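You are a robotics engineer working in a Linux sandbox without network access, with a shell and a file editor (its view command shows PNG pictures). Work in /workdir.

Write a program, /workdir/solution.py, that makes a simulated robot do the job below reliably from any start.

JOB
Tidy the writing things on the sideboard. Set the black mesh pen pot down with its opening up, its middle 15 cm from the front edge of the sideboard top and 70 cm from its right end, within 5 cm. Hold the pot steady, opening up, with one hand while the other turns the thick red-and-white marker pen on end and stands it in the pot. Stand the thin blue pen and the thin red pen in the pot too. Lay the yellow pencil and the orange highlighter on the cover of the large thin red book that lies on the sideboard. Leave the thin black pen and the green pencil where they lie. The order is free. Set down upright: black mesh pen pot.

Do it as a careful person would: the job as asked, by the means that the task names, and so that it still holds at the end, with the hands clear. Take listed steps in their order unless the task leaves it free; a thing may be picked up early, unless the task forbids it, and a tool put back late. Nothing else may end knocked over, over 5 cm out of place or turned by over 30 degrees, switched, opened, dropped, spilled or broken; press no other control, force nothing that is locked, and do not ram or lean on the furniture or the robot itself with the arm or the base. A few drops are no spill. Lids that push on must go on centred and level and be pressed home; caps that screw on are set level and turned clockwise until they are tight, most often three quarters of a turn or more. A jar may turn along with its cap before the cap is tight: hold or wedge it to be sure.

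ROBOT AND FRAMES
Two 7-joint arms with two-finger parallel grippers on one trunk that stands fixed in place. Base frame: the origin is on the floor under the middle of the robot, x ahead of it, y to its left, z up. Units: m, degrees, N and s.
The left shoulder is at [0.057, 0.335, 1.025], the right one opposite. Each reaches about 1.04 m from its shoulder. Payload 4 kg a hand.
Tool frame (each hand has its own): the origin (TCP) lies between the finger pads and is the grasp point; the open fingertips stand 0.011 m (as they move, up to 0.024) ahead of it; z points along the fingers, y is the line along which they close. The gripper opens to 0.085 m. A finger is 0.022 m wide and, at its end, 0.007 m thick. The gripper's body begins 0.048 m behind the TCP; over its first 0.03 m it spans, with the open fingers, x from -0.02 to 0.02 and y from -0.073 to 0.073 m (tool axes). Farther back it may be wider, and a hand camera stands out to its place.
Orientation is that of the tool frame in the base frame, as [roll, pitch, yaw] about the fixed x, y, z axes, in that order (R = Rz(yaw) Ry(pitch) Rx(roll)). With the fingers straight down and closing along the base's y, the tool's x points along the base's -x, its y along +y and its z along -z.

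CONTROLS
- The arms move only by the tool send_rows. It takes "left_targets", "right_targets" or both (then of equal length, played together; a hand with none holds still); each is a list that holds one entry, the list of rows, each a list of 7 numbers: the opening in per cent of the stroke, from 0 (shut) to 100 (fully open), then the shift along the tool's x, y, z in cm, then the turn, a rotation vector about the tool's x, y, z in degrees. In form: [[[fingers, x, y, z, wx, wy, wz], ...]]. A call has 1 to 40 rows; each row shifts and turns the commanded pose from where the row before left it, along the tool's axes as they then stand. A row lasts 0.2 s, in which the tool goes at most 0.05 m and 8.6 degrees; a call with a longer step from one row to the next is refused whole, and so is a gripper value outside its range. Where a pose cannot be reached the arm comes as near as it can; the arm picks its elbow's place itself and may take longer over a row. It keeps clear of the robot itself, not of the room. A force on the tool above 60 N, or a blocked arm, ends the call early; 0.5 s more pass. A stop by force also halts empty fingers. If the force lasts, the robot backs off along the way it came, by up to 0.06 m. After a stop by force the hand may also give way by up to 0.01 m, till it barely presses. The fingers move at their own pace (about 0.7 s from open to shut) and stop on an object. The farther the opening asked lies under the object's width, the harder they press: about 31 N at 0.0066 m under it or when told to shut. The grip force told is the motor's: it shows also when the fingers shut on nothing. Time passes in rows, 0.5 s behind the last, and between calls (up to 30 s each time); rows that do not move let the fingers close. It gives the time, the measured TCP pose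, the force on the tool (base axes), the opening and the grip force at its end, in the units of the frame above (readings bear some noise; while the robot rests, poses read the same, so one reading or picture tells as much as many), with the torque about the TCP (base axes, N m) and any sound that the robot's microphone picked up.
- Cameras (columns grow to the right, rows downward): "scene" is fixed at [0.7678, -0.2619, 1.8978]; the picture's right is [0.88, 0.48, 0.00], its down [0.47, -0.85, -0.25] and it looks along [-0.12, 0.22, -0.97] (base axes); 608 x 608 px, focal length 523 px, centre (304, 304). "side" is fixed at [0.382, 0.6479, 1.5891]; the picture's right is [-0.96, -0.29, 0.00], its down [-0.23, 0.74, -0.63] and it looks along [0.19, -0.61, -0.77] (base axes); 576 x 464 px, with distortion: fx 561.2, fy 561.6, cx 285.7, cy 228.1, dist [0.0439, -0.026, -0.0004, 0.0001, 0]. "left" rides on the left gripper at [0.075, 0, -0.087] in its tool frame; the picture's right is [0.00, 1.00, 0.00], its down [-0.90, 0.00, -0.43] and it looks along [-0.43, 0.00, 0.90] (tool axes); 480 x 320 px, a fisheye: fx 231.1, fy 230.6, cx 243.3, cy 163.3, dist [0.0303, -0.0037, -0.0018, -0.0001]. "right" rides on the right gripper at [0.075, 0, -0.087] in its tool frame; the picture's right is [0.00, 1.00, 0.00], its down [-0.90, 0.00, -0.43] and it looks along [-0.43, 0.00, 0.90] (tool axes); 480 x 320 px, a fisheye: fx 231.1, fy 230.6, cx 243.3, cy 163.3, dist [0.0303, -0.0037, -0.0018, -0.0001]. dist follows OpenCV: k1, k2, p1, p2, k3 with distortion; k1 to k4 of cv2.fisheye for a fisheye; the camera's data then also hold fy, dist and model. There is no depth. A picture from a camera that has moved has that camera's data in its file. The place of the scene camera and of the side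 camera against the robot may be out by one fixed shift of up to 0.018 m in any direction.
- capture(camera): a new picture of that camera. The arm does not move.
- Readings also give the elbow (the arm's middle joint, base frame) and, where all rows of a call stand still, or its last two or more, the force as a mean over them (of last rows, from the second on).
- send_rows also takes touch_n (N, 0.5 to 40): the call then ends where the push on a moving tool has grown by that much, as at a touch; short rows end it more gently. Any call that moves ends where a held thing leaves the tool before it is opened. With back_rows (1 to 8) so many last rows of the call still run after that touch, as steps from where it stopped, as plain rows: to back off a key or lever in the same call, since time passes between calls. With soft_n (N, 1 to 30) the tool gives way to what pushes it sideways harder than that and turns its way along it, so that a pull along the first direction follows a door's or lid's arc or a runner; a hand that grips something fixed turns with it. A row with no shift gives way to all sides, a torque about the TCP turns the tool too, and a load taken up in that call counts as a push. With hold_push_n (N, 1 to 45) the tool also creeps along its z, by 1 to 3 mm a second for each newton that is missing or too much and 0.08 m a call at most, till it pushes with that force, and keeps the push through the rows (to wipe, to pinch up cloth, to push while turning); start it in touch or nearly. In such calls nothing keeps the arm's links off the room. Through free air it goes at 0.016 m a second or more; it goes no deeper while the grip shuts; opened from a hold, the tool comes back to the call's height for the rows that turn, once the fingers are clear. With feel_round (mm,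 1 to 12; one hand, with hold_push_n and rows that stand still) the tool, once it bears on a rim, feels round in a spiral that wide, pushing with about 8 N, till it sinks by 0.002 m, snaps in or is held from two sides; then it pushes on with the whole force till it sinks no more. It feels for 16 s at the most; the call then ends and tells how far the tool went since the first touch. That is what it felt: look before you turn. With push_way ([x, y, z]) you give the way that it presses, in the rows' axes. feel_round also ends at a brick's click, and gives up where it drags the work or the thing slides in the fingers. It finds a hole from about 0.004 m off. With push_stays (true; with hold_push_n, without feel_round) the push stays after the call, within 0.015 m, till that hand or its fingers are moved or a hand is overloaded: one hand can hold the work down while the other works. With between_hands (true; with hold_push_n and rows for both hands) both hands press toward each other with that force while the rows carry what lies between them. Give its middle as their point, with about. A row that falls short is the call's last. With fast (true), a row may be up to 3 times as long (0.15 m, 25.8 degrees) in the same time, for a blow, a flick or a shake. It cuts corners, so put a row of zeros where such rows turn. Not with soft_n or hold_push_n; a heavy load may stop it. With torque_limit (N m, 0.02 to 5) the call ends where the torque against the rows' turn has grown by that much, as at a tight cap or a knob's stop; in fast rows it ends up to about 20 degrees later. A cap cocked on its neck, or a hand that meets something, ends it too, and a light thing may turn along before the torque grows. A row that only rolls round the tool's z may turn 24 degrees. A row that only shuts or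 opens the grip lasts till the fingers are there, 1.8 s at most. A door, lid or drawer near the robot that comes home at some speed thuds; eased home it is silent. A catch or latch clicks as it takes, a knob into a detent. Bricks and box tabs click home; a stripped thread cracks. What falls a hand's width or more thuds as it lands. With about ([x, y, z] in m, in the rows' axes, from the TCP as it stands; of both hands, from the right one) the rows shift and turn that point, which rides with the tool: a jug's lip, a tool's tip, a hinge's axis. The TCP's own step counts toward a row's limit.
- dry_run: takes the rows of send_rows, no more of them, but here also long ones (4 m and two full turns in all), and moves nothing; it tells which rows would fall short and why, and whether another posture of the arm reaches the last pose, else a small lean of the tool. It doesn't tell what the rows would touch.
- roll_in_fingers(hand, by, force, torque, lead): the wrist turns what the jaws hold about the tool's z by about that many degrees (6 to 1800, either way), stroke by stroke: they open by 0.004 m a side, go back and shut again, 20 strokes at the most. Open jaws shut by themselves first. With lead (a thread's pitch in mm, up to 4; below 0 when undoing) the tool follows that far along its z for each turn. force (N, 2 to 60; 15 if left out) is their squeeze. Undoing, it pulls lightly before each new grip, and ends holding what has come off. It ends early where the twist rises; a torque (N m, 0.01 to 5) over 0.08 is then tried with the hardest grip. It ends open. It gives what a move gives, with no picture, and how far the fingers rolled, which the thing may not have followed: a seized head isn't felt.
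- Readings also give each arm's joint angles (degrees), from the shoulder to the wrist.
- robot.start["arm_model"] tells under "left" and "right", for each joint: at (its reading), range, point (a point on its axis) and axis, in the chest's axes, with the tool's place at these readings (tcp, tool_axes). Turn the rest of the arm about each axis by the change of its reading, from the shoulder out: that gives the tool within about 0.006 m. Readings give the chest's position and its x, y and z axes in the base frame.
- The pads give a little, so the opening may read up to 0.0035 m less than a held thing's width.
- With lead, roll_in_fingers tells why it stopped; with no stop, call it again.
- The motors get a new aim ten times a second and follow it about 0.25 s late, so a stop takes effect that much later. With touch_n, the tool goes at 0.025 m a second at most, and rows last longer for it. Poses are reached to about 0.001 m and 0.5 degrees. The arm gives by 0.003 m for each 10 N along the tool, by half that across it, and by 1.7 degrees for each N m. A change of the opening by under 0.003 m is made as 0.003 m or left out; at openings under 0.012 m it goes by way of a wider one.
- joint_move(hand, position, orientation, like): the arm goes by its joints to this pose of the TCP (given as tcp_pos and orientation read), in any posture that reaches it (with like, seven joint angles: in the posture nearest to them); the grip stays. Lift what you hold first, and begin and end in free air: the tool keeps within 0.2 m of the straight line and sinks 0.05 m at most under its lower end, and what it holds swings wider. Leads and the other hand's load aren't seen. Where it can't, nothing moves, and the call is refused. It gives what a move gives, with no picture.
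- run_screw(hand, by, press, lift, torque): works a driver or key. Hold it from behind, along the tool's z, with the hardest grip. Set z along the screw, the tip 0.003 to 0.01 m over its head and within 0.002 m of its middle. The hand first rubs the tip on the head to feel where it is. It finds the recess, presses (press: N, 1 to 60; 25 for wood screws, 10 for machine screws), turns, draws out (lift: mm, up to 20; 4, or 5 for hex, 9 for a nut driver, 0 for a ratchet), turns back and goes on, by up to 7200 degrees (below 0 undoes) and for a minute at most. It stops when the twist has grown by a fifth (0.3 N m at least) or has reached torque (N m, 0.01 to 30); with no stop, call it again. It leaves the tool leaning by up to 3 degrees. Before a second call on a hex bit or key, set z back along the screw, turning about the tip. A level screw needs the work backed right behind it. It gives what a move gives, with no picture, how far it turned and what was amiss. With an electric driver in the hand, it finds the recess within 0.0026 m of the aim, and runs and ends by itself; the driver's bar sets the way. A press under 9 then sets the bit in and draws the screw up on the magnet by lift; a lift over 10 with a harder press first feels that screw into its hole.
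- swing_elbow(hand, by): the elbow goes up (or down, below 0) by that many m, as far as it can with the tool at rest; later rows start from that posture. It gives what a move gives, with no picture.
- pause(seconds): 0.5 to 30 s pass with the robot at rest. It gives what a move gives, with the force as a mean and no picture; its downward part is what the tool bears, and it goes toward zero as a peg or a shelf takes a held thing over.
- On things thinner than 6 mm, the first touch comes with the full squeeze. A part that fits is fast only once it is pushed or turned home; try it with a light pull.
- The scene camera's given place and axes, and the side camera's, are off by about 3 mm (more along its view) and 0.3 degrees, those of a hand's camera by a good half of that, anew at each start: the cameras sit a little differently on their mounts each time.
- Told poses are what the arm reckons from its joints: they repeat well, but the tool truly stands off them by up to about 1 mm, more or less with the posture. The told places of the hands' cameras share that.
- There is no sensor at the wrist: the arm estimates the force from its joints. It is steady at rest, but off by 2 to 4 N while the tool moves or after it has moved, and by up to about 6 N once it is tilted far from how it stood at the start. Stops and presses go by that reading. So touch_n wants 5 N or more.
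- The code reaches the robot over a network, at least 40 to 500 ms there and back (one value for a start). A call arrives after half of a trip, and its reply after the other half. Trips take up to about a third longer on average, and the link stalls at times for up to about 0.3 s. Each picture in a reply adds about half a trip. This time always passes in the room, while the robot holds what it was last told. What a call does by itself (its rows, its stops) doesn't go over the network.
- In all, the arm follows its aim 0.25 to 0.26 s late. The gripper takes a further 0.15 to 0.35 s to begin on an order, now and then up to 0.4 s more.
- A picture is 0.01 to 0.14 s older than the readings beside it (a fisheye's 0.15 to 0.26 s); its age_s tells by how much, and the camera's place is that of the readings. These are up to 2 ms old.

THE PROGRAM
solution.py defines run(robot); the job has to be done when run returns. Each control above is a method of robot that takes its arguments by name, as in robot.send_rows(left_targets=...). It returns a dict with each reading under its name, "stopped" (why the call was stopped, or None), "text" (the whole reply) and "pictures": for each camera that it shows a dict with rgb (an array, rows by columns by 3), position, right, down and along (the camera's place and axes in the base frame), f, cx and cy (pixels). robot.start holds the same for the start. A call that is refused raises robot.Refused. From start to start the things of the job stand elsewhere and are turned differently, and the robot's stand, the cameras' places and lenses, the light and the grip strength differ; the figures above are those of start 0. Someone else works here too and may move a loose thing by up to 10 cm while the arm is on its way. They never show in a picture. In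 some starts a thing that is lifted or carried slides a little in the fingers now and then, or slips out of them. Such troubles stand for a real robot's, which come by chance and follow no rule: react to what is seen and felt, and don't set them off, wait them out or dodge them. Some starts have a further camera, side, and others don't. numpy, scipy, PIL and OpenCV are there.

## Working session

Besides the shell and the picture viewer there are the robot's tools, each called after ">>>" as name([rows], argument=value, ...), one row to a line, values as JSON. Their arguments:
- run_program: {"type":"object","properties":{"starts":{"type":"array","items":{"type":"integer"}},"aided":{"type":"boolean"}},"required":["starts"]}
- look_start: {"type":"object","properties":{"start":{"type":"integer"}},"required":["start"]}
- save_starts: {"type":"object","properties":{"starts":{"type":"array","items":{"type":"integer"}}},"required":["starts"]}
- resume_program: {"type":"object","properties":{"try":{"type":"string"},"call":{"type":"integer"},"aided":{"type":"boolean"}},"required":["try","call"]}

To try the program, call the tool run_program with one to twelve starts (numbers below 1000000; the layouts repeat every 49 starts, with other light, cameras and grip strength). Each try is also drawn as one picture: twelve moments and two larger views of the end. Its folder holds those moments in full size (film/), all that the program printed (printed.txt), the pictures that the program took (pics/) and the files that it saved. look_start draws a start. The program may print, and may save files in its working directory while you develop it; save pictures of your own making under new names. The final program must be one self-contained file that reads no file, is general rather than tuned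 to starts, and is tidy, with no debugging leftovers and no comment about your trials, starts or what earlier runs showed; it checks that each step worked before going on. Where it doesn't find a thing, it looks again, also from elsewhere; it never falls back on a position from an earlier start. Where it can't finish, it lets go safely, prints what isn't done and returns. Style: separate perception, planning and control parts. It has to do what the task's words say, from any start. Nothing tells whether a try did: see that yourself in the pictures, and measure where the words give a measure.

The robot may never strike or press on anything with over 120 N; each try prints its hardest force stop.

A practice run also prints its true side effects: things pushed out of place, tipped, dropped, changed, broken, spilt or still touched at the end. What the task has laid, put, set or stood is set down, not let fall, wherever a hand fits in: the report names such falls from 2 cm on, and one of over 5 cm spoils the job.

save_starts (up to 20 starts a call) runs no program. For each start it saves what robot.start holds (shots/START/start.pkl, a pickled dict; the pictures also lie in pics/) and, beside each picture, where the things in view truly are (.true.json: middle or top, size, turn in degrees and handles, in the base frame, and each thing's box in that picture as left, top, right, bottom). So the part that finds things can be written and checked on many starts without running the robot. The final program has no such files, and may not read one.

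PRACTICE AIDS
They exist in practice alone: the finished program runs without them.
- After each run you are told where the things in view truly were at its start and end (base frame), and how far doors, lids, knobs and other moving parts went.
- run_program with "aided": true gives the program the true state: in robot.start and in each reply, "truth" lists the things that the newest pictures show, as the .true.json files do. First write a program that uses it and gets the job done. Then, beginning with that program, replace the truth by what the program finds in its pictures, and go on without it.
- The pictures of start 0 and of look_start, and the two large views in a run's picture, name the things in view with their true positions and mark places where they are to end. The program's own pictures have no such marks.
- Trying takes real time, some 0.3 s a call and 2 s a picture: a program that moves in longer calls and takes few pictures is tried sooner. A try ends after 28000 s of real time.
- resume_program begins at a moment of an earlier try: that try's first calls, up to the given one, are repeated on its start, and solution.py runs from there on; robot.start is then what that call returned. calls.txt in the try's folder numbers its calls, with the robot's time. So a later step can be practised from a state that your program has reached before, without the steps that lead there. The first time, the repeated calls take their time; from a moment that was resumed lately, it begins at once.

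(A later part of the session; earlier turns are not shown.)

```bash
cd /workdir && sed -n 1,420p src/20_perception.py
```

```text
# ======================================================================================
# Perception
# ======================================================================================

# Colours relative to the sideboard's wood, as log ratios: (brightness, red / green, green / blue).
COLOURS = {
    "red": (-0.55, 0.70, -0.21),
    "blue": (-0.40, -0.45, -0.70),
    "yellow": (-0.12, -0.04, 0.62),
    "orange": (-0.21, 0.33, 0.22),
    "white": (0.28, -0.18, -0.26),
    "dark": (-1.10, -0.12, -0.20),
    "green": (-0.55, -0.50, 0.17),
}
COLOUR_WEIGHTS = np.array([0.5, 1.0, 1.0], np.float32)
UNSEEN_SCORE = 0.25
ROD_FOUND, ROD_STAYS, ROD_GONE = 0.45, 0.28, 0.12
POT_FOUND, POT_STAYS = 0.40, 0.22
STANDING_FOUND, STANDING_STAYS = 0.30, 0.15
HELD_FOUND = 0.60
CLOSE_RANGE = 0.33


class View:
    """A picture with its camera model, the part that the robot hides, and maps of the colours sought."""

    def __init__(self, picture, shift=(0.0, 0.0, 0.0)):
        self.rgb = np.asarray(picture["rgb"])
        self.position = np.asarray(picture["position"], float) + shift
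        self.axes = np.array([picture["right"], picture["down"], picture["along"]], float)
        self.focal = np.array([picture["f"], picture.get("fy", picture["f"])], float)
        self.centre = np.array([picture["cx"], picture["cy"]], float) - 0.5
        self.fisheye = picture.get("model") == "fisheye"
        self.dist = picture.get("dist")
        self.log_rgb = np.log(self.rgb.astype(np.float32) + 12)
        self.clear = np.ones(self.rgb.shape[:2], np.float32)
        if self.fisheye:
            rows, cols = np.indices(self.clear.shape)
            off_axis = np.hypot(cols - self.centre[0], rows - self.centre[1]) / self.focal[0]
            self.clear[off_axis > 1.08] = 0
        self.wood = self.tone = None
        self._maps = {}

    def project(self, points):
        local = (np.asarray(points) - self.position) @ self.axes.T
        xy, depth = local[..., :2], local[..., 2:]
        if self.fisheye:
            radius = np.linalg.norm(xy, axis=-1, keepdims=True) + 1e-9
            angle = np.arctan2(radius, depth)
            xy = xy / radius * angle * np.polyval([*self.dist[::-1], 1.0], np.minimum(angle, 1.3) ** 2)
        else:
            xy = xy / np.maximum(depth, 1e-3)
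            if self.dist is not None:
                k1, k2, p1, p2, k3 = self.dist
                r2 = np.minimum((xy ** 2).sum(-1, keepdims=True), 1.5)
                tangential = np.array([p2, p1])
                xy = xy * (np.polyval([k3, k2, k1, 1.0], r2) + 2 * (xy @ tangential)[..., None]) + r2 * tangential
        return (xy * self.focal + self.centre).astype(np.float32)

    @staticmethod
    def read(layer, pixels):
        """The layer's values at the pixels; zero outside the picture."""
        flat = pixels.reshape(-1, 2)
        padded = np.pad(flat, ((0, -len(flat) % 1024), (0, 0))).reshape(-1, 1024, 2)
        values = cv2.remap(layer, padded, None, cv2.INTER_LINEAR)
        return values.reshape(-1, *layer.shape[2:])[:len(flat)].reshape(pixels.shape[:-1] + layer.shape[2:])

    def sample(self, layer, points):
        """The layer's values where the points appear, and which of them are in sight."""
        pixels = self.project(points)
        return self.read(layer, pixels), self.read(self.clear, pixels) > 0.99

    def share_seen(self, points):
        return float(self.read(self.clear, self.project(points)).mean())

    def is_close(self, point):
        return np.linalg.norm(point - self.position) < CLOSE_RANGE

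    def hiding(self, spheres):
        """This view with what lies behind the spheres marked as unseen."""
        view = copy.copy(self)
        view.clear = self.clear.copy()
        rays = spheres[:, :3] - self.position
        distances = np.linalg.norm(rays, axis=1)
        cosines = rays @ self.axes[2] / distances
        ahead = (cosines > 0.3) & (distances > 1.3 * spheres[:, 3])
        sizes = 1.05 * self.focal[0] * spheres[ahead, 3] / distances[ahead] / np.sqrt(cosines[ahead])
        for (u, v), size in zip(self.project(spheres[ahead, :3]), sizes):
            cv2.circle(view.clear, (int(u), int(v)), int(size) + 1, 0, -1)
        return view

    def balance(self, wood_points, fallback=None):
        """Take the colour of the wood from these points, so that light and colour cast drop out."""
        nearest_first = wood_points[np.argsort(np.linalg.norm(wood_points - self.position, axis=1))]
        samples, seen = self.sample(self.log_rgb, nearest_first)
        samples = samples[seen][:500 if self.fisheye else None]
        woody = (np.abs(samples[:, 0] - samples[:, 1] - 0.25) < 0.25) & (samples[:, 1] - samples[:, 2] > 0.12)
        samples = samples[woody & (samples[:, 1] > 4.0)]
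        if len(samples) >= 30:
            self.wood = np.median(samples, axis=0)
        else:
            self.wood = np.median(self.log_rgb, axis=(0, 1)) if fallback is None else fallback
        ratio = self.log_rgb - self.wood
        self.tone = np.dstack([ratio.mean(2), ratio[..., 0] - ratio[..., 1], ratio[..., 1] - ratio[..., 2]])
        self._maps = {}

    def colour_map(self, name, shade=0.0):
        """From 0 to 1, how much each pixel has that colour, darkened by shade; mixtures with wood count in part."""
        if (name, shade) not in self._maps:
            target = (np.array(COLOURS[name]) - (shade, 0, 0)).astype(np.float32) * COLOUR_WEIGHTS
            size = float(np.linalg.norm(target))
            tone = self.tone * COLOUR_WEIGHTS
            along = tone @ (target / size)
            across = np.maximum((tone ** 2).sum(2) - along ** 2, 0)
            spread = 0.07 + 0.33 * np.maximum(along, 0)
            self._maps[name, shade] = np.clip((along / size - 0.15) / 0.7, 0, 1) * np.exp(-(across / spread ** 2) ** 2)
        return self._maps[name, shade]


def search_grid(world, z, step, around=None, reach=0.2):
    """A grid over the whole top, or over its part around a place."""
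    low, high = np.array([world.front - 0.02, world.right]), np.array([world.back, world.left])
    if around is not None:
        middle = np.clip(around[:2], low, high)
        low, high = np.maximum(low, middle - reach), np.minimum(high, middle + reach)
    return plane_grid(low, high, z, step)


def disc(size):
    return cv2.getStructuringElement(cv2.MORPH_ELLIPSE, (size, size))


def peaks(layer, spacing, threshold, most):
    """Indices of the strongest places of a layer, one at most in each block of spacing x spacing cells."""
    rows, cols = (n // spacing for n in layer.shape)
    blocks = layer[:rows * spacing, :cols * spacing].reshape(rows, spacing, cols, spacing).swapaxes(1, 2)
    blocks = blocks.reshape(rows * cols, spacing * spacing)
    order = np.argsort(-blocks.max(1))[:most]
    order = order[blocks[order].max(1) > threshold]
    inner = blocks[order].argmax(1)
    return order // cols * spacing + inner // spacing, order % cols * spacing + inner % spacing


def climb(score, trials, keep, steps, rounds=12):
    """Pattern search from the best few of the trials; gives the best parameters and their score."""
    trials = np.asarray(trials, float)
    best = trials[np.argsort(-score(trials))[:keep]]
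    count, size = best.shape
    moves = np.array(sorted(itertools.product((0, -1, 1), repeat=size), key=np.count_nonzero)) * steps
    scale = np.ones(count)
    for _ in range(rounds):
        trials = best[:, None] + moves * scale[:, None, None]
        scores = score(trials.reshape(-1, size)).reshape(count, -1)
        choice = scores.argmax(1)
        best = trials[np.arange(count), choice]
        scale[choice == 0] *= 0.5
    winner = scores.max(1).argmax()
    return best[winner], float(scores[winner].max())


def with_turns(places, turns):
    """Rows of (x, y, turn) for each place with each turn."""
    return np.column_stack([np.repeat(places[:, :2], len(turns), 0), np.tile(turns, len(places))])


def rod_score(view, kind, centres, axes, flanks=1.0, unseen=UNSEEN_SCORE):
    """How well a thing of this kind, at each of the poses given, explains the picture (1 at best)."""
    sideways = unit(np.cross(axes, centres - view.position))
    aside = np.array([-0.55, 0, 0.55, -1, 1]) * kind.radius + [0, 0, 0, -0.0045, 0.0045]
    nearer = np.array([0.83, 1, 0.83, 0, 0]) * kind.radius
    lanes = centres[:, None] + aside[:, None] * sideways[:, None] + nearer[:, None] * np.cross(axes, sideways)[:, None]
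    total, weights = 0.0, 0.0
    for colour, start, end in kind.bands:
        count = max(2, int((end - start) / 0.005))
        along = start + (np.arange(count) + 0.5) / count * (end - start)
        value, seen = view.sample(view.colour_map(colour), lanes[:, None] + along[:, None, None] * axes[:, None, None])
        contrast = value[..., :3].mean(-1) - flanks * (value * seen)[..., 3:].max(-1)
        band = np.where(seen[..., 1], contrast, unseen).mean(-1)
        total = total + (end - start) * np.log(np.maximum(band, 0) + 0.1)
        weights += end - start
    return np.exp(total / weights) - 0.1


def find_lying(view, world, name, around=None):
    """The best match for a thing that lies on the top or the book, and its score."""
    kind = KINDS[name]
    colour, start, end = kind.bands[0]
    grid = search_grid(world, TOP_HEIGHT + kind.radius, 0.002, around)
    if world.book is not None:
        grid[..., 2] += BOOK_TOP * (world.book.margin(grid) > 0)
    layer, seen = view.sample(view.colour_map(colour), grid)
    layer = cv2.morphologyEx(cv2.GaussianBlur(layer * seen, (0, 0), 1.2), cv2.MORPH_TOPHAT, disc(15))
    seeds = grid[peaks(layer, 5, 0.15, 120 if around is None else 60)]
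    if not len(seeds):
        return None, 0.0

    def poses(p):
        axes = heading(p[:, 2])
        return world.at_rest(kind, p[:, :2] - (start + end) / 2 * axes[:, :2], axes)

    def score(p):
        centres, axes = poses(p)
        return rod_score(view, kind, centres, axes) * world.can_bear(kind, centres, axes)

    best, quality = climb(score, with_turns(seeds, np.arange(0, 360, 5.0)), 10, (0.003, 0.003, 2.5))
    centres, axes = poses(best[None])
    return Rod(name, centres[0], axes[0]), quality


def find_standing(views, pot, name):
    """The best match for a pen that stands on the pot's floor and leans on its rim, and its score."""
    kind = KINDS[name]
    free = POT_INNER_RADIUS - kind.radius
    floor = plane_grid((-free, -free), (free, free), 0, 0.006).reshape(-1, 3)
    trials = with_turns(floor[np.linalg.norm(floor, axis=1) < free], np.arange(0, 360, 10.0))

    def poses(p, way):
        inward = np.minimum(1, free / (np.linalg.norm(p[:, :2], axis=1, keepdims=True) + 1e-9))
        feet = pot + np.column_stack([p[:, :2] * inward, np.full(len(p), POT_FLOOR)])
        rising = unit(pot + free * heading(p[:, 2]) + POT_HEIGHT * UP - feet)
        return feet + kind.length / 2 * rising, way * rising

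    def score(p, way):
        return np.mean([rod_score(view, kind, *poses(p, way), flanks=0.5, unseen=0.0) for view in views], axis=0)

    matches = []
    for way in (1, -1):
        best, quality = climb(partial(score, way=way), trials, 5, (0.003, 0.003, 5.0), 8)
        centres, axes = poses(best[None], way)
        matches.append((Rod(name, centres[0], axes[0]), quality))
    return max(matches, key=lambda match: match[1])


def bands_met(kind, centres, axes, eye, rays):
    """For each band and pose of a pen in the tool's xz plane, which rays meet that band, on its side or end."""
    first, last = min(band[1] for band in kind.bands), max(band[2] for band in kind.bands)
    normals = np.cross(LEFTWARD, axes)
    height = ((eye - centres) * normals).sum(1, keepdims=True)
    depths = [(side * np.sign(height) * kind.radius - height) / (normals @ rays.T + 1e-9) for side in (1, -1)]
    near, far = (((eye - centres) * axes).sum(1, keepdims=True) + depth * (axes @ rays.T) for depth in depths)
    hit = (depths[0] > 0) & (np.minimum(near, far) < last) & (np.maximum(near, far) > first)
    along = np.clip(near, first + 0.002, last - 0.002)
    return [hit & (along > start) & (along < end) for _, start, end in kind.bands]


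def find_held(view, tool, held):
    """Where a held pen now sits in the fingers, seen by that hand's camera, and how well that matches.

    The pen can only slide and pivot in the plane between the pads, which the camera sees as one line.
    """
    kind = held.kind
    eye = tool.to_tool(view.position)
    angles = np.radians(np.arange(-66, 15, 0.4))
    rays = np.column_stack([np.sin(angles), 0 * angles, np.cos(angles)])
    aside = np.array([-2.5, -0.7, -0.35, 0, 0.35, 0.7, 2.5])[:, None, None] * kind.radius * LEFTWARD
    lanes = view.project(tool.to_base(eye * (1, 0, 1) + 0.13 * rays + aside))
    matching, evidence = [], []
    for colour, _, _ in kind.bands:
        shades = (0.0,) if colour in ("white", "dark") else (0.0, 0.5, 1.0)
        values = np.max([view.read(view.colour_map(colour, shade), lanes) for shade in shades], axis=0)
        matching.append(np.sort(values[1:-1], axis=0)[-2:].mean(0))
        gain, background = matching[-1] - 0.5, np.minimum(values[0], values[-1])
        evidence.append(np.where(gain > 0, gain * (1 - background), gain) * (0.3 if colour == "dark" else 1.0))
    across = np.cross(LEFTWARD, held.axis)
    overhang = (held.centre - PAD_CENTRE) @ held.axis
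    pivot = held.centre - overhang * held.axis

    def poses(p):
        twist = np.radians(p[:, 2:])
        axes = np.cos(twist) * held.axis + np.sin(twist) * across
        return pivot + p[:, 1:2] * across + (overhang + p[:, :1]) * axes, axes

    def score(p):
        support = sum(met @ value for met, value in zip(bands_met(kind, *poses(p), eye, rays), evidence))
        change = np.abs(p / (0.004, 0.0015, 3.0)).sum(1)
        return support - np.minimum(change, 5 + change / 5)

    trials = list(itertools.product(np.arange(-0.03, 0.031, 0.003), (-0.004, 0, 0.004), np.arange(-120, 121, 3.0)))
    centres, axes = poses(climb(score, trials, 8, (0.0015, 0.001, 1.5), 6)[0][None])
    values = np.concatenate([value[met[0]] for met, value in zip(bands_met(kind, centres, axes, eye, rays), matching)])
    return Rod(held.name, centres[0], axes[0]), float(values.sum() / max(len(values), 12))


def pot_score(view, feet):
    """How well an upright pot with the middle of its foot at each of these places explains the picture."""
    radial = heading(np.arange(0, 360, 7.5))
    darkness = np.clip(-view.tone[..., 0] - 0.25, 0, 0.9) / 0.9 * (view.tone[..., 1] < 0.3)

    def dark(points):
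        value, seen = view.sample(darkness, points)
        return np.where(seen, value, UNSEEN_SCORE)

    rim = feet[:, None] + (POT_RADIUS - 0.001) * radial + (POT_HEIGHT - 0.003) * UP
    aside = 0.0055 * unit(np.cross(np.cross(UP, radial), rim - view.position))
    rim_contrast = (dark(rim) - (dark(rim + aside) + dark(rim - aside)) / 2).mean(1)
    floor = feet[:, None] + POT_FLOOR * UP
    inside = np.mean([dark(floor + r * radial).mean(1) for r in (0.015, 0.028, 0.036)], axis=0)
    outside = dark(floor + (POT_RADIUS + 0.008) * radial).mean(1)
    return rim_contrast + 0.5 * (inside - outside)


def find_pot(view, world):
    """The middle of the upright pot's foot, and the score of that match."""
    grid = search_grid(world, TOP_HEIGHT, 0.004, world.pot)
    layer, seen = view.sample(view.colour_map("dark"), grid)
    seeds = grid[peaks(cv2.blur(layer * seen, (13, 13)), 3, 0.3, 40)]
    if world.pot is not None:
        seeds = np.vstack([seeds, world.pot])
    if not len(seeds):
        return None, 0.0
    around = plane_grid((-0.008, -0.008), (0.009, 0.009), 0, 0.004).reshape(-1, 3)
    best, quality = climb(lambda p: pot_score(view, np.column_stack([p, np.full(len(p), TOP_HEIGHT)])),
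                          (seeds[:, None] + around).reshape(-1, 3)[:, :2], 5, (0.002, 0.002), 8)
    return np.array([*best, TOP_HEIGHT]), quality


def find_book(view, world):
    """The red cover. Where its edges are out of sight, it is taken to lie as near to its last place as fits."""
    step, last = 0.004, world.book
    grid = search_grid(world, TOP_HEIGHT + BOOK_TOP, step, None if last is None else last.centre, 0.3)
    tone, seen = view.sample(view.tone, grid)
    red = cv2.morphologyEx(((tone[..., 1] > 0.2) & (tone[..., 2] < -0.05)).astype(np.uint8), cv2.MORPH_OPEN, disc(3))
    evidence = np.where(red > 0, 1.0, -0.7 * (tone[..., 2] > -0.14)).astype(np.float32) * seen
    cover = plane_grid(-np.array(BOOK_SIZE) / 2 + step / 2, np.array(BOOK_SIZE) / 2, 0, step).reshape(-1, 3)

    def match(p):
        axes = heading(p[:, 2])[:, None, :2]
        points = p[:, None, :2] + cover[:, 1:2] * axes + cover[:, :1] * axes[..., ::-1] * (1, -1)
        return view.read(evidence, ((points - grid[0, 0, :2]) / step)[..., ::-1].astype(np.float32)).mean(1)

    trials = with_turns(grid[peaks(cv2.blur(evidence, (45, 45)), 6, 0.1, 8)], np.arange(0, 180, 15.0))
    if last is None:
        if not len(trials):
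            return None
        best, quality = climb(match, trials, 3, (0.008, 0.008, 4.0), 16)
        return Book(np.array([*best[:2], TOP_HEIGHT + BOOK_TOP]), heading(best[2])) if quality > 0.6 else None
    known = np.array([*last.centre[:2], bearing(last.axis)])

    def score(p):
        shift, twist = np.linalg.norm(p[:, :2] - known[:2], axis=1), np.abs(wrapped(2 * (p[:, 2] - known[2]))) / 2
        return match(p) - 0.4 * shift - 0.0008 * twist

    best, _ = climb(score, np.vstack([known, trials]), 3, (0.008, 0.008, 4.0), 16)
    if match(best[None])[0] < max(0.15, match(known[None])[0] + 0.015):
        return last
    return Book(np.array([*best[:2], TOP_HEIGHT + BOOK_TOP]), heading(best[2]))


def find_plant(view, world):
    """Places over which leaves stand."""
    grid = search_grid(world, TOP_HEIGHT + 0.6 * PLANT_HEIGHT, 0.004)
    tone, seen = view.sample(view.tone, grid)
    leaves = ((tone[..., 1] < -0.35) & (tone[..., 2] > -0.15) & (tone[..., 0] < -0.4) & seen).astype(np.uint8)
    leaves = cv2.morphologyEx(leaves, cv2.MORPH_OPEN, disc(5))
    return grid[::5, ::5][leaves[::5, ::5] > 0][:, :2]


def find_edge(view, inside, outward, span, reach):
    """Where the wood ends, in most of the lanes that lead outward from around a point on it; or None."""
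    step, gap = 0.002, 8
    lanes = np.linspace(-span, span, 121)[:, None, None] * np.cross(UP, outward)
    tone, seen = view.sample(view.tone, inside + lanes + np.arange(0, reach, step)[:, None] * outward)
    tone = cv2.GaussianBlur(tone, (5, 5), 1.0) * (0.5, 1.5, 1.0)
    for i in range(gap, tone.shape[1] - 2 * gap):
        usable = seen[:, i - gap:i + gap].all(1) & (np.linalg.norm(tone[:, i - gap], axis=1) < 0.22)
        if usable.sum() < 15:
            continue
        stretch = tone[usable, i - gap:i + gap]
        change = np.linalg.norm(stretch[:, gap:] - stretch[:, :1], axis=2)
        if np.percentile(np.median(change, axis=1), 25) > 0.13 and np.median(change[:, 0]) > 0.13:
            profile = np.median(stretch, axis=0)
            slope = np.linalg.norm(profile[2:] - profile[:-2], axis=1)
            return inside + (i - gap + 1 + slope.argmax()) * step * outward
    return None


def camera_shift(position, seen, true):
    """The shift of a camera that moves the places where it saw things to their true places."""
    seen, true = np.array(seen), np.array(true)

    def misfit(shift):
        stretch = 1 + shift[2] / (position[2] - seen[:, 2:])
        moved = position[:2] + shift[:2] + (seen[:, :2] - position[:2]) * stretch
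        return np.append((moved - true[:, :2]).ravel(), 0.1 * shift)

    return least_squares(misfit, np.zeros(3), loss="soft_l1", f_scale=0.003).x


def update_pot(world, view):
    """Bring the pot's place up to date, and tell whether the view shows it. A view from low down does not count."""
    foot, quality = find_pot(view, world)
    if foot is None or world.margin(foot) < 0.015 or unit(view.position - foot - POT_HEIGHT * UP)[2] < 0.42:
        return False
    moved = np.inf if world.pot is None else level_distance(foot, world.pot)
    if quality >= POT_FOUND and (moved > 0.012 or view.is_close(foot)):
        world.move_pot(foot)
    return quality >= (POT_STAYS if moved < 0.008 else POT_FOUND)


def update_lying(world, view, name):
    """Bring a lying thing's place up to date, and tell whether the view shows it.

    A weak match is enough to confirm the known place; a new place takes a strong one. From close by, any dark
    gap looks like the black pen, so the hands' cameras do not move that one to a new place.
    """
    last = world.lying.get(name)
    rod, quality = find_lying(view, world, name, last.centre if last is not None and view.fisheye else None)
    if rod is not None and not world.is_taken(rod):
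        seen = view.share_seen(rod.points(15))
        moved = np.inf if last is None else rod.offset_from(last)
        may_move = last is None or name != "black pen" or not view.fisheye
        if seen > 0.55 and (quality >= ROD_STAYS if moved < 0.025 else may_move and quality >= ROD_FOUND / seen):
            if moved > 0.025 or seen > 0.85 and (moved > 0.015 or view.is_close(rod.centre)):
                world.lying[name] = rod
            return True
    if last is not None and view.share_seen(last.points(15)) > 0.85 and view.is_close(last.centre) and \
            rod_score(view, last.kind, last.centre[None], last.axis[None])[0] < ROD_GONE:
        del world.lying[name]
    return False
```

```bash
cd /workdir && cat src/30_planning.py
```

```text
# ======================================================================================
# Planning
# ======================================================================================

LONGEST_STRETCH = 0.728
FAR_RESERVE, NEAR_RESERVE = 7, 2
HOVER = 0.085
CARRY_HEIGHT = 0.04
TRAVEL_HEIGHT = TOP_HEIGHT + 0.19
TRAVEL_MARGIN = 0.012
POT_CARRY_HEIGHTS = (0.014, 0.028)
POT_GRIP_HEIGHT = 0.071
POT_GRIP_SHORT = 0.004
POT_YAWS = {"left": (-60, -75, -45, -90), "right": (60, 75, 45, 90)}
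POT_OFFSETS = np.array([(0, 0, 0), (0.018, 0, 0), (0, 0.018, 0), (0, -0.018, 0), (-0.018, 0, 0)])
HOME = {hand: Pose(np.array([0.34, side * 0.35, 1.10]), FINGERS_DOWN) for hand, side in zip(HANDS, (1, -1))}
HOME_POSTURE = (0.0, 0.0, 0.0, 90.0, 0.0, 90.0, 0.0)


@dataclass(frozen=True)
class Grasp:
    """A way to take a lying thing, and how that thing then sits in the tool frame."""
    cost: float
    pose: Pose
    opening: float
    held: Rod

    @property
    def hover(self):
        return self.pose.backed(HOVER)

    @property
    def lifted(self):
        return self.pose.backed(CARRY_HEIGHT / -self.pose.axes[2, 2])


@dataclass(frozen=True)
class Insertion:
    """A way to stand a held pen in the pot: where to look from, to enter, to let go and to withdraw to."""
    view: Pose
    entry: Pose
    seated: Pose
    clear: Pose
    opening: float

    def withdrawal(self, start):
        return leg(start, self.clear, 0.012) + leg(self.clear, self.view)


@dataclass(frozen=True)
class PotMove:
    """Where to grip the pot, the path along which to carry it, and the pose at which it stands again."""
    grip: Pose
    carrying: list
    end: Pose


@dataclass(frozen=True)
class Plan:
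    """The path to the first stop, what is to be done there, and the whole path with its last posture.

    An empty hand also has the opening with which it comes to the stop.
    """
    approach: list
    action: object
    path: list
    joints: np.ndarray
    opening: float = None


def pot_under(grip):
    """The middle of the foot of a pot that is gripped at this pose."""
    return np.append(grip.position[:2] + POT_GRIP_SHORT * heading(bearing(grip.axes[:, 2]))[:2], TOP_HEIGHT)


def pot_spheres(pose, foot, contents):
    """A held pot with what stands in it, as spheres in the tool frame."""
    ring = foot + (POT_RADIUS - 0.004) * heading(np.arange(0, 360, 20.0))
    spheres = np.vstack([np.column_stack([ring + z * UP, np.full(len(ring), 0.004)]) for z in (0.004, 0.094)] +
                        [rod.spheres() for rod in contents])
    return np.column_stack([pose.to_tool(spheres[:, :3]), spheres[:, 3]])


class Planner:
    """Finds paths for one hand past the things on the sideboard and the other arm."""

    def __init__(self, arm, world, other_arm, reserve=FAR_RESERVE):
        self.arm, self.world, self.other_arm, self.reserve = arm, world, other_arm, reserve

    def among(self, world):
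        return Planner(self.arm, world, self.other_arm, self.reserve)

    def room(self, spheres, resting=None):
        """The least room around the spheres of each row, to the world and to the other arm."""
        gaps = np.linalg.norm(spheres[..., None, :3] - self.other_arm[:, :3], axis=-1)
        to_arm = (gaps - spheres[..., None, 3] - self.other_arm[:, 3]).min((-1, -2)) - 0.008
        return np.minimum(self.world.clearance(spheres, resting), to_arm)

    def hand_room(self, poses, opening, load=None, landing=False):
        """The room around the hand and its load at each pose; landing lets pads and load come down."""
        spheres = hand_spheres(opening)
        resting = list(range(PAD_SPHERES))
        if load is not None:
            resting += range(len(spheres), len(spheres) + len(load))
            spheres = np.vstack([spheres, load])
        return self.room(placed(spheres, poses), resting if landing else None)

    def trace(self, joints, path):
        """The last posture of a path that the arm can follow with its links clear, else None."""
        if max(self.arm.stretch(pose) for pose in path) > LONGEST_STRETCH + 0.003:
            return None
        postures = self.arm.follow(joints, path, self.reserve)
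        if postures is None:
            return None
        room = self.room(np.array([self.arm.link_spheres(q) for q in [joints, *postures[::-2]]]))
        return postures[-1] if room[1:].min() >= min(0.005, room[0] - 0.002) else None

    def raised(self, pose, height):
        """The pose brought up to a height, and drawn in on the way if the arm is stretched far."""
        rise = max(height - pose.position[2], 0)
        inward = unit((self.arm.shoulder - pose.position) * (1, 1, 0))
        return pose.shifted(rise * (UP + (0.45 * inward if self.arm.stretch(pose) > 0.66 else 0)))

    def route(self, joints, start, goal, opening, load=None):
        """A free path and its last posture, or None. An empty hand travels high, and a load low."""
        near = level_distance(start.position, goal.position) < 0.05
        heights = (0.0, TRAVEL_HEIGHT) if near or load is not None else (TRAVEL_HEIGHT, 0.0)
        ends = self.hand_room([start, goal], opening, load)
        margin = min(TRAVEL_MARGIN, ends[0] - 0.002, max(ends[1] - 0.002, 0))
        middle = (start.position + goal.position) / 2
        inward = unit((self.arm.shoulder - middle) * (1, 1, 0))
        aside = unit(np.cross(UP, goal.position - start.position))
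        detours = (0 * UP, 0.08 * inward, 0.06 * aside, -0.06 * aside, 0.05 * UP + 0.05 * inward, 0.15 * inward)
        yaw_change = abs(wrapped(goal.yaw_and_lean()[0] - start.yaw_and_lean()[0]))
        for long_way in (False, True) if yaw_change > 60 else (False,):
            for height, detour in itertools.product(heights, detours):
                first, last = self.raised(start, height), self.raised(goal, height)
                via = (first.position + last.position) / 2 + detour
                path = leg(start, first, 0.02) + leg(first, last, 0.035 if load is None else 0.025, via, long_way) + \
                    leg(last, goal, 0.02)
                if load is not None and not self.keeps_over_top(path, load):
                    continue
                if self.hand_room(path, opening, load).min() >= margin:
                    end = self.trace(joints, path)
                    if end is not None:
                        return path, end
        return None

    def keeps_over_top(self, path, load):
        """Whether the load is carried where it would land on the sideboard, should it slip."""
        margins = self.world.margin(placed(load, path)[..., :3].mean(1))
        return margins.min() >= min(0.05, margins[0] - 0.003, margins[-1] - 0.003)

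    def grasps_in_reach(self, rod, by_the_end, current):
        """Ways to take a lying thing by its middle, or near the end that will be on top in the pot."""
        kind = rod.kind
        if by_the_end:
            holds = ((0.0, kind.length / 2 - (0.018 if kind.radius > 0.008 else 0.026)),)
            tilts = [(abs(tilt + 18) / 25, tilt) for tilt in (-35, -26, -18, -10, 0)]
        else:
            holds = [(abs(shift) * 22, shift) for shift in (0, -0.015, 0.015, -0.03, 0.03)]
            tilts = [((tilt / 42) ** 2, tilt) for tilt in (-45, -36, -27, -18, -9, 0, 9, 18, 27, 36, 45)]
        rolls = (0, 5, -5, 10, -10, 15, -15, 20, -20) if kind.radius > 0.008 else (0, 4, -4, 8, -8)
        for flip, skew, (tilt_cost, tilt), roll in itertools.product((0, 180), (0, 15, -15, 30, -30), tilts, rolls):
            yaw = bearing(rod.axis) + flip + skew
            along = heading(yaw)
            axes = turn(along, roll) @ tool_axes(yaw, tilt)
            turning = angle_between(current.axes, axes)
            for (hold_cost, hold), (gap_cost, gap) in itertools.product(holds, ((0, 0.008), (0.5, 0.005))):
                opening = 2 * (kind.radius + gap) + 0.025 * np.tan(np.radians(abs(skew)))
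                bite = kind.radius - (opening / 2 + PAD_THICKNESS) * np.sin(np.radians(abs(roll)))
                point = rod.centre + hold * rod.axis * (-1 if flip else 1)
                ahead = (fingertip_drop(axes, opening) - kind.radius) / -axes[2, 2]
                pose = Pose(point - ahead * axes[:, 2], axes)
                stretch = self.arm.stretch(pose)
                if bite < 0.0012 or stretch > LONGEST_STRETCH:
                    continue
                cost = tilt_cost + hold_cost + gap_cost + abs(skew) / 8 + 3 * (1 - bite / kind.radius) + \
                    max(stretch - 0.69, 0) * 25 + turning / 250 + 0.3 * (turning > 4)
                held = Rod(rod.name, point - hold * along, along * (-1 if flip else 1)).to_tool(pose)
                yield Grasp(cost, pose, opening, held)

    def grasps(self, rod, by_the_end, current):
        """The grasps that leave the other things alone, best first."""
        around = self.among(self.world.without(rod.name))
        free = []
        for grasp in sorted(self.grasps_in_reach(rod, by_the_end, current), key=lambda g: g.cost):
            swung = grasp.held.to_base(grasp.pose)
            if level_distance(swung.axis, rod.axis) > 0.1 and around.world.clearance(swung.spheres(), slice(None)) < 0:
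                continue
            poses = [grasp.pose.backed(back) for back in (0, 0.012, 0.03, 0.055, HOVER)]
            room = around.hand_room(poses, grasp.opening, landing=True).min()
            if room >= 0:
                free.append(replace(grasp, cost=grasp.cost + 150 * max(0.006 - room, 0)))
            if len(free) >= 250:
                break
        return sorted(free, key=lambda g: g.cost)

    def pick(self, joints, start, opening, grasps, onward):
        """Plans to take a thing by one of the grasps and go on with it by onward(planner, joints, grasp)."""
        tried = []
        for grasp in grasps:
            if any(angle_between(grasp.pose.axes, axes) < 7 for axes in tried):
                continue
            if len(tried) >= 16:
                return
            tried.append(grasp.pose.axes)
            found = self.route(joints, start, grasp.hover, max(opening, grasp.opening))
            if found is None:
                continue
            taking = leg(grasp.hover, grasp.pose) + leg(grasp.pose, grasp.lifted)
            lifted = self.trace(found[1], taking)
            if lifted is None:
                continue
            rest = next(onward(self.among(self.world.without(grasp.held.name)), lifted, grasp), None)
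            if rest is not None:
                yield Plan(found[0], grasp, found[0] + taking + rest.path, rest.joints, grasp.opening)

    def spots_on_book(self, name, spare=0.0):
        """Places on the cover, and the cost of laying a thing with given ends there; spare widens the border."""
        book = self.world.book
        across = np.cross(UP, book.axis)
        centres = [book.centre + a * book.axis + b * across
                   for a in np.arange(-0.08, 0.081, 0.02) for b in np.arange(-0.06, 0.061, 0.015)]

        def cost(ends):
            margin, rolling_room = book.margin(ends).min(-1), book.margin(ends.mean(-2))
            tightness = 60 * np.maximum(0.035 - margin, 0) + 25 * np.maximum(0.065 - rolling_room, 0)
            return np.where(margin > 0.012 + spare, tightness, np.inf)

        return np.array(centres) + KINDS[name].radius * UP, cost

    def spots_on_top(self, name, spare=0.0):
        """The same for the bare top: places in easy reach, clear of the pot's goal."""
        world = self.world
        centres = plane_grid((world.front + 0.08, world.right + 0.1), (world.front + 0.24, world.left - 0.3),
                             TOP_HEIGHT + KINDS[name].radius, 0.03).reshape(-1, 3)
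        preferred = world.pot_goal + (-0.03, 0.2 if name in THIN_PENS else -0.17, 0)

        def cost(ends):
            points = np.stack([ends[..., 0, :], ends.mean(-2), ends[..., 1, :]], -2)
            free = (world.margin(points).min(-1) > 0.02 + spare) & \
                (np.linalg.norm((points - world.pot_goal)[..., :2], axis=-1).min(-1) > 0.12)
            if world.book is not None:
                free &= world.book.margin(points).max(-1) < -0.04
            return np.where(free, 10 * np.linalg.norm(ends.mean(-2) - preferred, axis=-1), np.inf)

        return centres, cost

    def lay(self, joints, start, held, opening, spots):
        """Plans to lay a held thing level on one of the spots."""
        centres, spot_cost = spots
        now = held.to_base(start)
        below = -UP if abs(now.axis[2]) < 0.7 else start.axes[:, 2]
        below = unit(below - (below @ now.axis) * now.axis)
        level = turn(unit(np.cross(below, -UP)), np.degrees(np.arccos(np.clip(-below[2], -1, 1)))) @ start.axes
        options = []
        for yaw in range(-180, 180, 15):
            axes = turn(UP, yaw) @ level
            lying = Rod(held.name, np.zeros(3), axes @ held.axis).spheres() + np.pad(centres, ((0, 0), (0, 1)))[:, None]
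            costs = spot_cost(lying[:, (0, -1), :3])
            free = np.isfinite(costs) & (self.world.clearance(lying, slice(None)) >= 0.008)
            for centre, cost in zip(centres[free], costs[free]):
                pose = Pose(centre - axes @ held.centre, axes)
                stretch = self.arm.stretch(pose.backed(0.02))
                if stretch < LONGEST_STRETCH - 0.002:
                    cost += abs(yaw) / 120 + max(stretch - 0.68, 0) * 25 + 3 * level_distance(now.centre, centre)
                    options.append((cost, yaw, pose))
        load, routes = held.spheres(), {}
        for _, yaw, pose in sorted(options, key=lambda option: option[0])[:600]:
            if routes.get(yaw, 0) >= 2 or self.hand_room([pose, pose.backed(0.04)], opening, load, True).min() < 0.008:
                continue
            if sum(routes.values()) >= 14:
                return
            routes[yaw] = routes.get(yaw, 0) + 1
            above = pose.shifted(0.019 * UP)
            found = self.route(joints, start, above, 2 * held.kind.radius, load)
            if found is not None:
                rest = leg(above, pose) + leg(pose, pose.backed(HOVER))
                end = self.trace(found[1], rest)
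                if end is not None:
                    yield Plan(found[0], pose, found[0] + rest, end)

    def insertions(self, held, current):
        """Ways to stand a held pen in the pot past what is in it, best first.

        The pen is let go with some lean, so that it settles against the rim and leaves room for the next.
        """
        world, kind = self.world, held.kind
        down = held.axis * np.copysign(1, (held.centre - PAD_CENTRE) @ held.axis)
        tip = held.centre + kind.length / 2 * down
        upright_tilt = np.degrees(np.arctan2(-down[0], down[2]))
        opening = 2 * kind.radius + 0.014
        floor = world.pot + POT_FLOOR * UP + np.vstack(
            [[0, 0, 0]] + [r * heading(np.arange(0, 360, 360 / n)) for r, n in ((0.009, 8), (0.017, 16), (0.023, 20))])
        natural = bearing(world.pot - self.arm.shoulder) * 1.5
        leans = (0, 6, 12) if upright_tilt > 45 else (-18, -12, -6, 0)
        options = []
        for yaw, lean, sway in itertools.product(range(-120, 121, 12), leans, (0, -8, 8)):
            axes = turn(heading(float(yaw)), sway) @ tool_axes(yaw, upright_tilt - lean)
            rising = -axes @ down
            stays_upright = held.name == "marker" and rising[2] > np.cos(np.radians(9.5))
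            shaft = floor[:, None] + np.linspace(0, 0.17, 18)[:, None] * rising
            inside = shaft[..., 2] < TOP_HEIGHT + POT_HEIGHT + 0.005
            room = np.where(inside, POT_INNER_RADIUS - np.linalg.norm((shaft - world.pot)[..., :2], axis=-1), 1).min(1)
            for other in world.standing.values():
                room = np.minimum(room, other.distance(shaft).min(1))
            room -= kind.radius
            for i in np.argsort(-room)[:4]:
                seated = Pose(floor[i] - axes @ tip, axes)
                entry = seated.shifted((POT_HEIGHT + 0.018) / rising[2] * rising)
                if room[i] > 0 and self.arm.stretch(seated) < 0.71 and self.arm.stretch(entry) < LONGEST_STRETCH:
                    cost = 300 * max(0.011 - room[i], 0) + abs(yaw - natural) / 70 + abs(sway) / 30 + \
                        abs(abs(lean) - 12) / 25 + angle_between(current.axes, axes) / 150 + 1.5 * stays_upright
                    options.append((cost, seated, entry, -heading(float(yaw)), upright_tilt - lean))
        free = []
        for cost, seated, entry, away, tilt in sorted(options, key=lambda option: option[0])[:250]:
            view = Pose(entry.position + 0.06 * away, entry.axes @ turn(LEFTWARD, -np.clip(tilt - 25, 0, 30)))
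            way = Insertion(view, entry, seated, seated.shifted(0.04 * away + 0.075 * UP), opening)
            poses = [seated] + leg(seated, entry) + leg(seated, way.clear, 0.02)
            room = self.hand_room(poses, opening).min()
            if room >= 0:
                free.append((cost + 200 * max(0.008 - room, 0), way))
        return [way for _, way in sorted(free, key=lambda option: option[0])]

    def stand(self, joints, start, held, look_first):
        """Plans to stand a held pen in the pot; they stop first in front of it, or else right over it."""
        tried = []
        for way in self.insertions(held, start):
            if any(angle_between(way.seated.axes, axes) < 13 for axes in tried):
                continue
            if len(tried) >= 8:
                return
            tried.append(way.seated.axes)
            stop = way.view if look_first else way.entry
            found = self.route(joints, start, stop, 2 * held.kind.radius, held.spheres())
            if found is not None:
                rest = leg(stop, way.entry) + leg(way.entry, way.seated) + way.withdrawal(way.seated)
                end = self.trace(found[1], rest)
                if end is not None:
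                    yield Plan(found[0], way, found[0] + rest, end)

    @staticmethod
    def pot_grip(foot, yaw):
        return Pose(foot + POT_GRIP_HEIGHT * UP - POT_GRIP_SHORT * heading(float(yaw)), tool_axes(yaw, 70))

    @staticmethod
    def before_pot(grip):
        return grip.backed(0.095).shifted(0.015 * UP)

    def can_close_in(self, grip):
        """Whether the open hand gets round the pot at this pose without meeting anything else."""
        poses = leg(self.before_pot(grip), grip.backed(0.05), 0.015) + leg(grip.backed(0.05), grip, 0.015)
        return self.among(replace(self.world, pot=None)).hand_room(poses, STROKE).min() >= 0

    def take_pot(self, joints, start, opening, goal, hold_yaws):
        """Plans to take the pot round its wall and bring it to the goal, ending at one of the yaws."""
        foot = self.world.pot
        facing = bearing(start.axes[:, 2])
        at_pot = level_distance(start.position, foot) < 0.16
        for hold_yaw in hold_yaws:
            preferred = facing if at_pot else hold_yaw
            for yaw in sorted(range(-120, 121, 15), key=lambda y: abs(y - preferred))[:9]:
                grip = self.pot_grip(foot, yaw)
                if self.arm.stretch(grip) > 0.70 or not self.can_close_in(grip):
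                    continue
                before = self.before_pot(grip)
                found = self.route(joints, start, before, max(opening, STROKE))
                closing_in = leg(before, grip)
                gripped = None if found is None else self.trace(found[1], closing_in)
                rest = None if gripped is None else self.carry_pot(gripped, grip, goal, hold_yaw)
                if rest is not None:
                    move = PotMove(grip, rest.approach, rest.action)
                    yield Plan(found[0], move, found[0] + closing_in + rest.path, rest.joints, STROKE)
                    break

    def carry_pot(self, joints, grip, goal, yaw):
        """The plan to carry the held pot low to the goal, or None."""
        load = pot_spheres(grip, self.world.pot, self.world.standing.values())
        around, end = self.among(self.world.without_pot()), self.pot_grip(goal, yaw)
        if around.hand_room([end], STROKE, load, True)[0] < 0.002 or \
                not self.among(self.world.with_pot_at(goal)).can_close_in(end):
            return None
        for height in POT_CARRY_HEIGHTS:
            first, last = grip.shifted(height * UP), end.shifted(height * UP)
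            path = leg(grip, first, 0.005) + leg(first, last, 0.015)
            if around.hand_room(path, STROKE, load, True).min() >= 0.002 and \
                    around.hand_room(leg(first, last, 0.015), STROKE, load).min() >= 0:
                lowering = leg(last, end)
                final = self.trace(joints, path + lowering)
                if final is not None:
                    return Plan(path, end, path + lowering, final)
        return None
```

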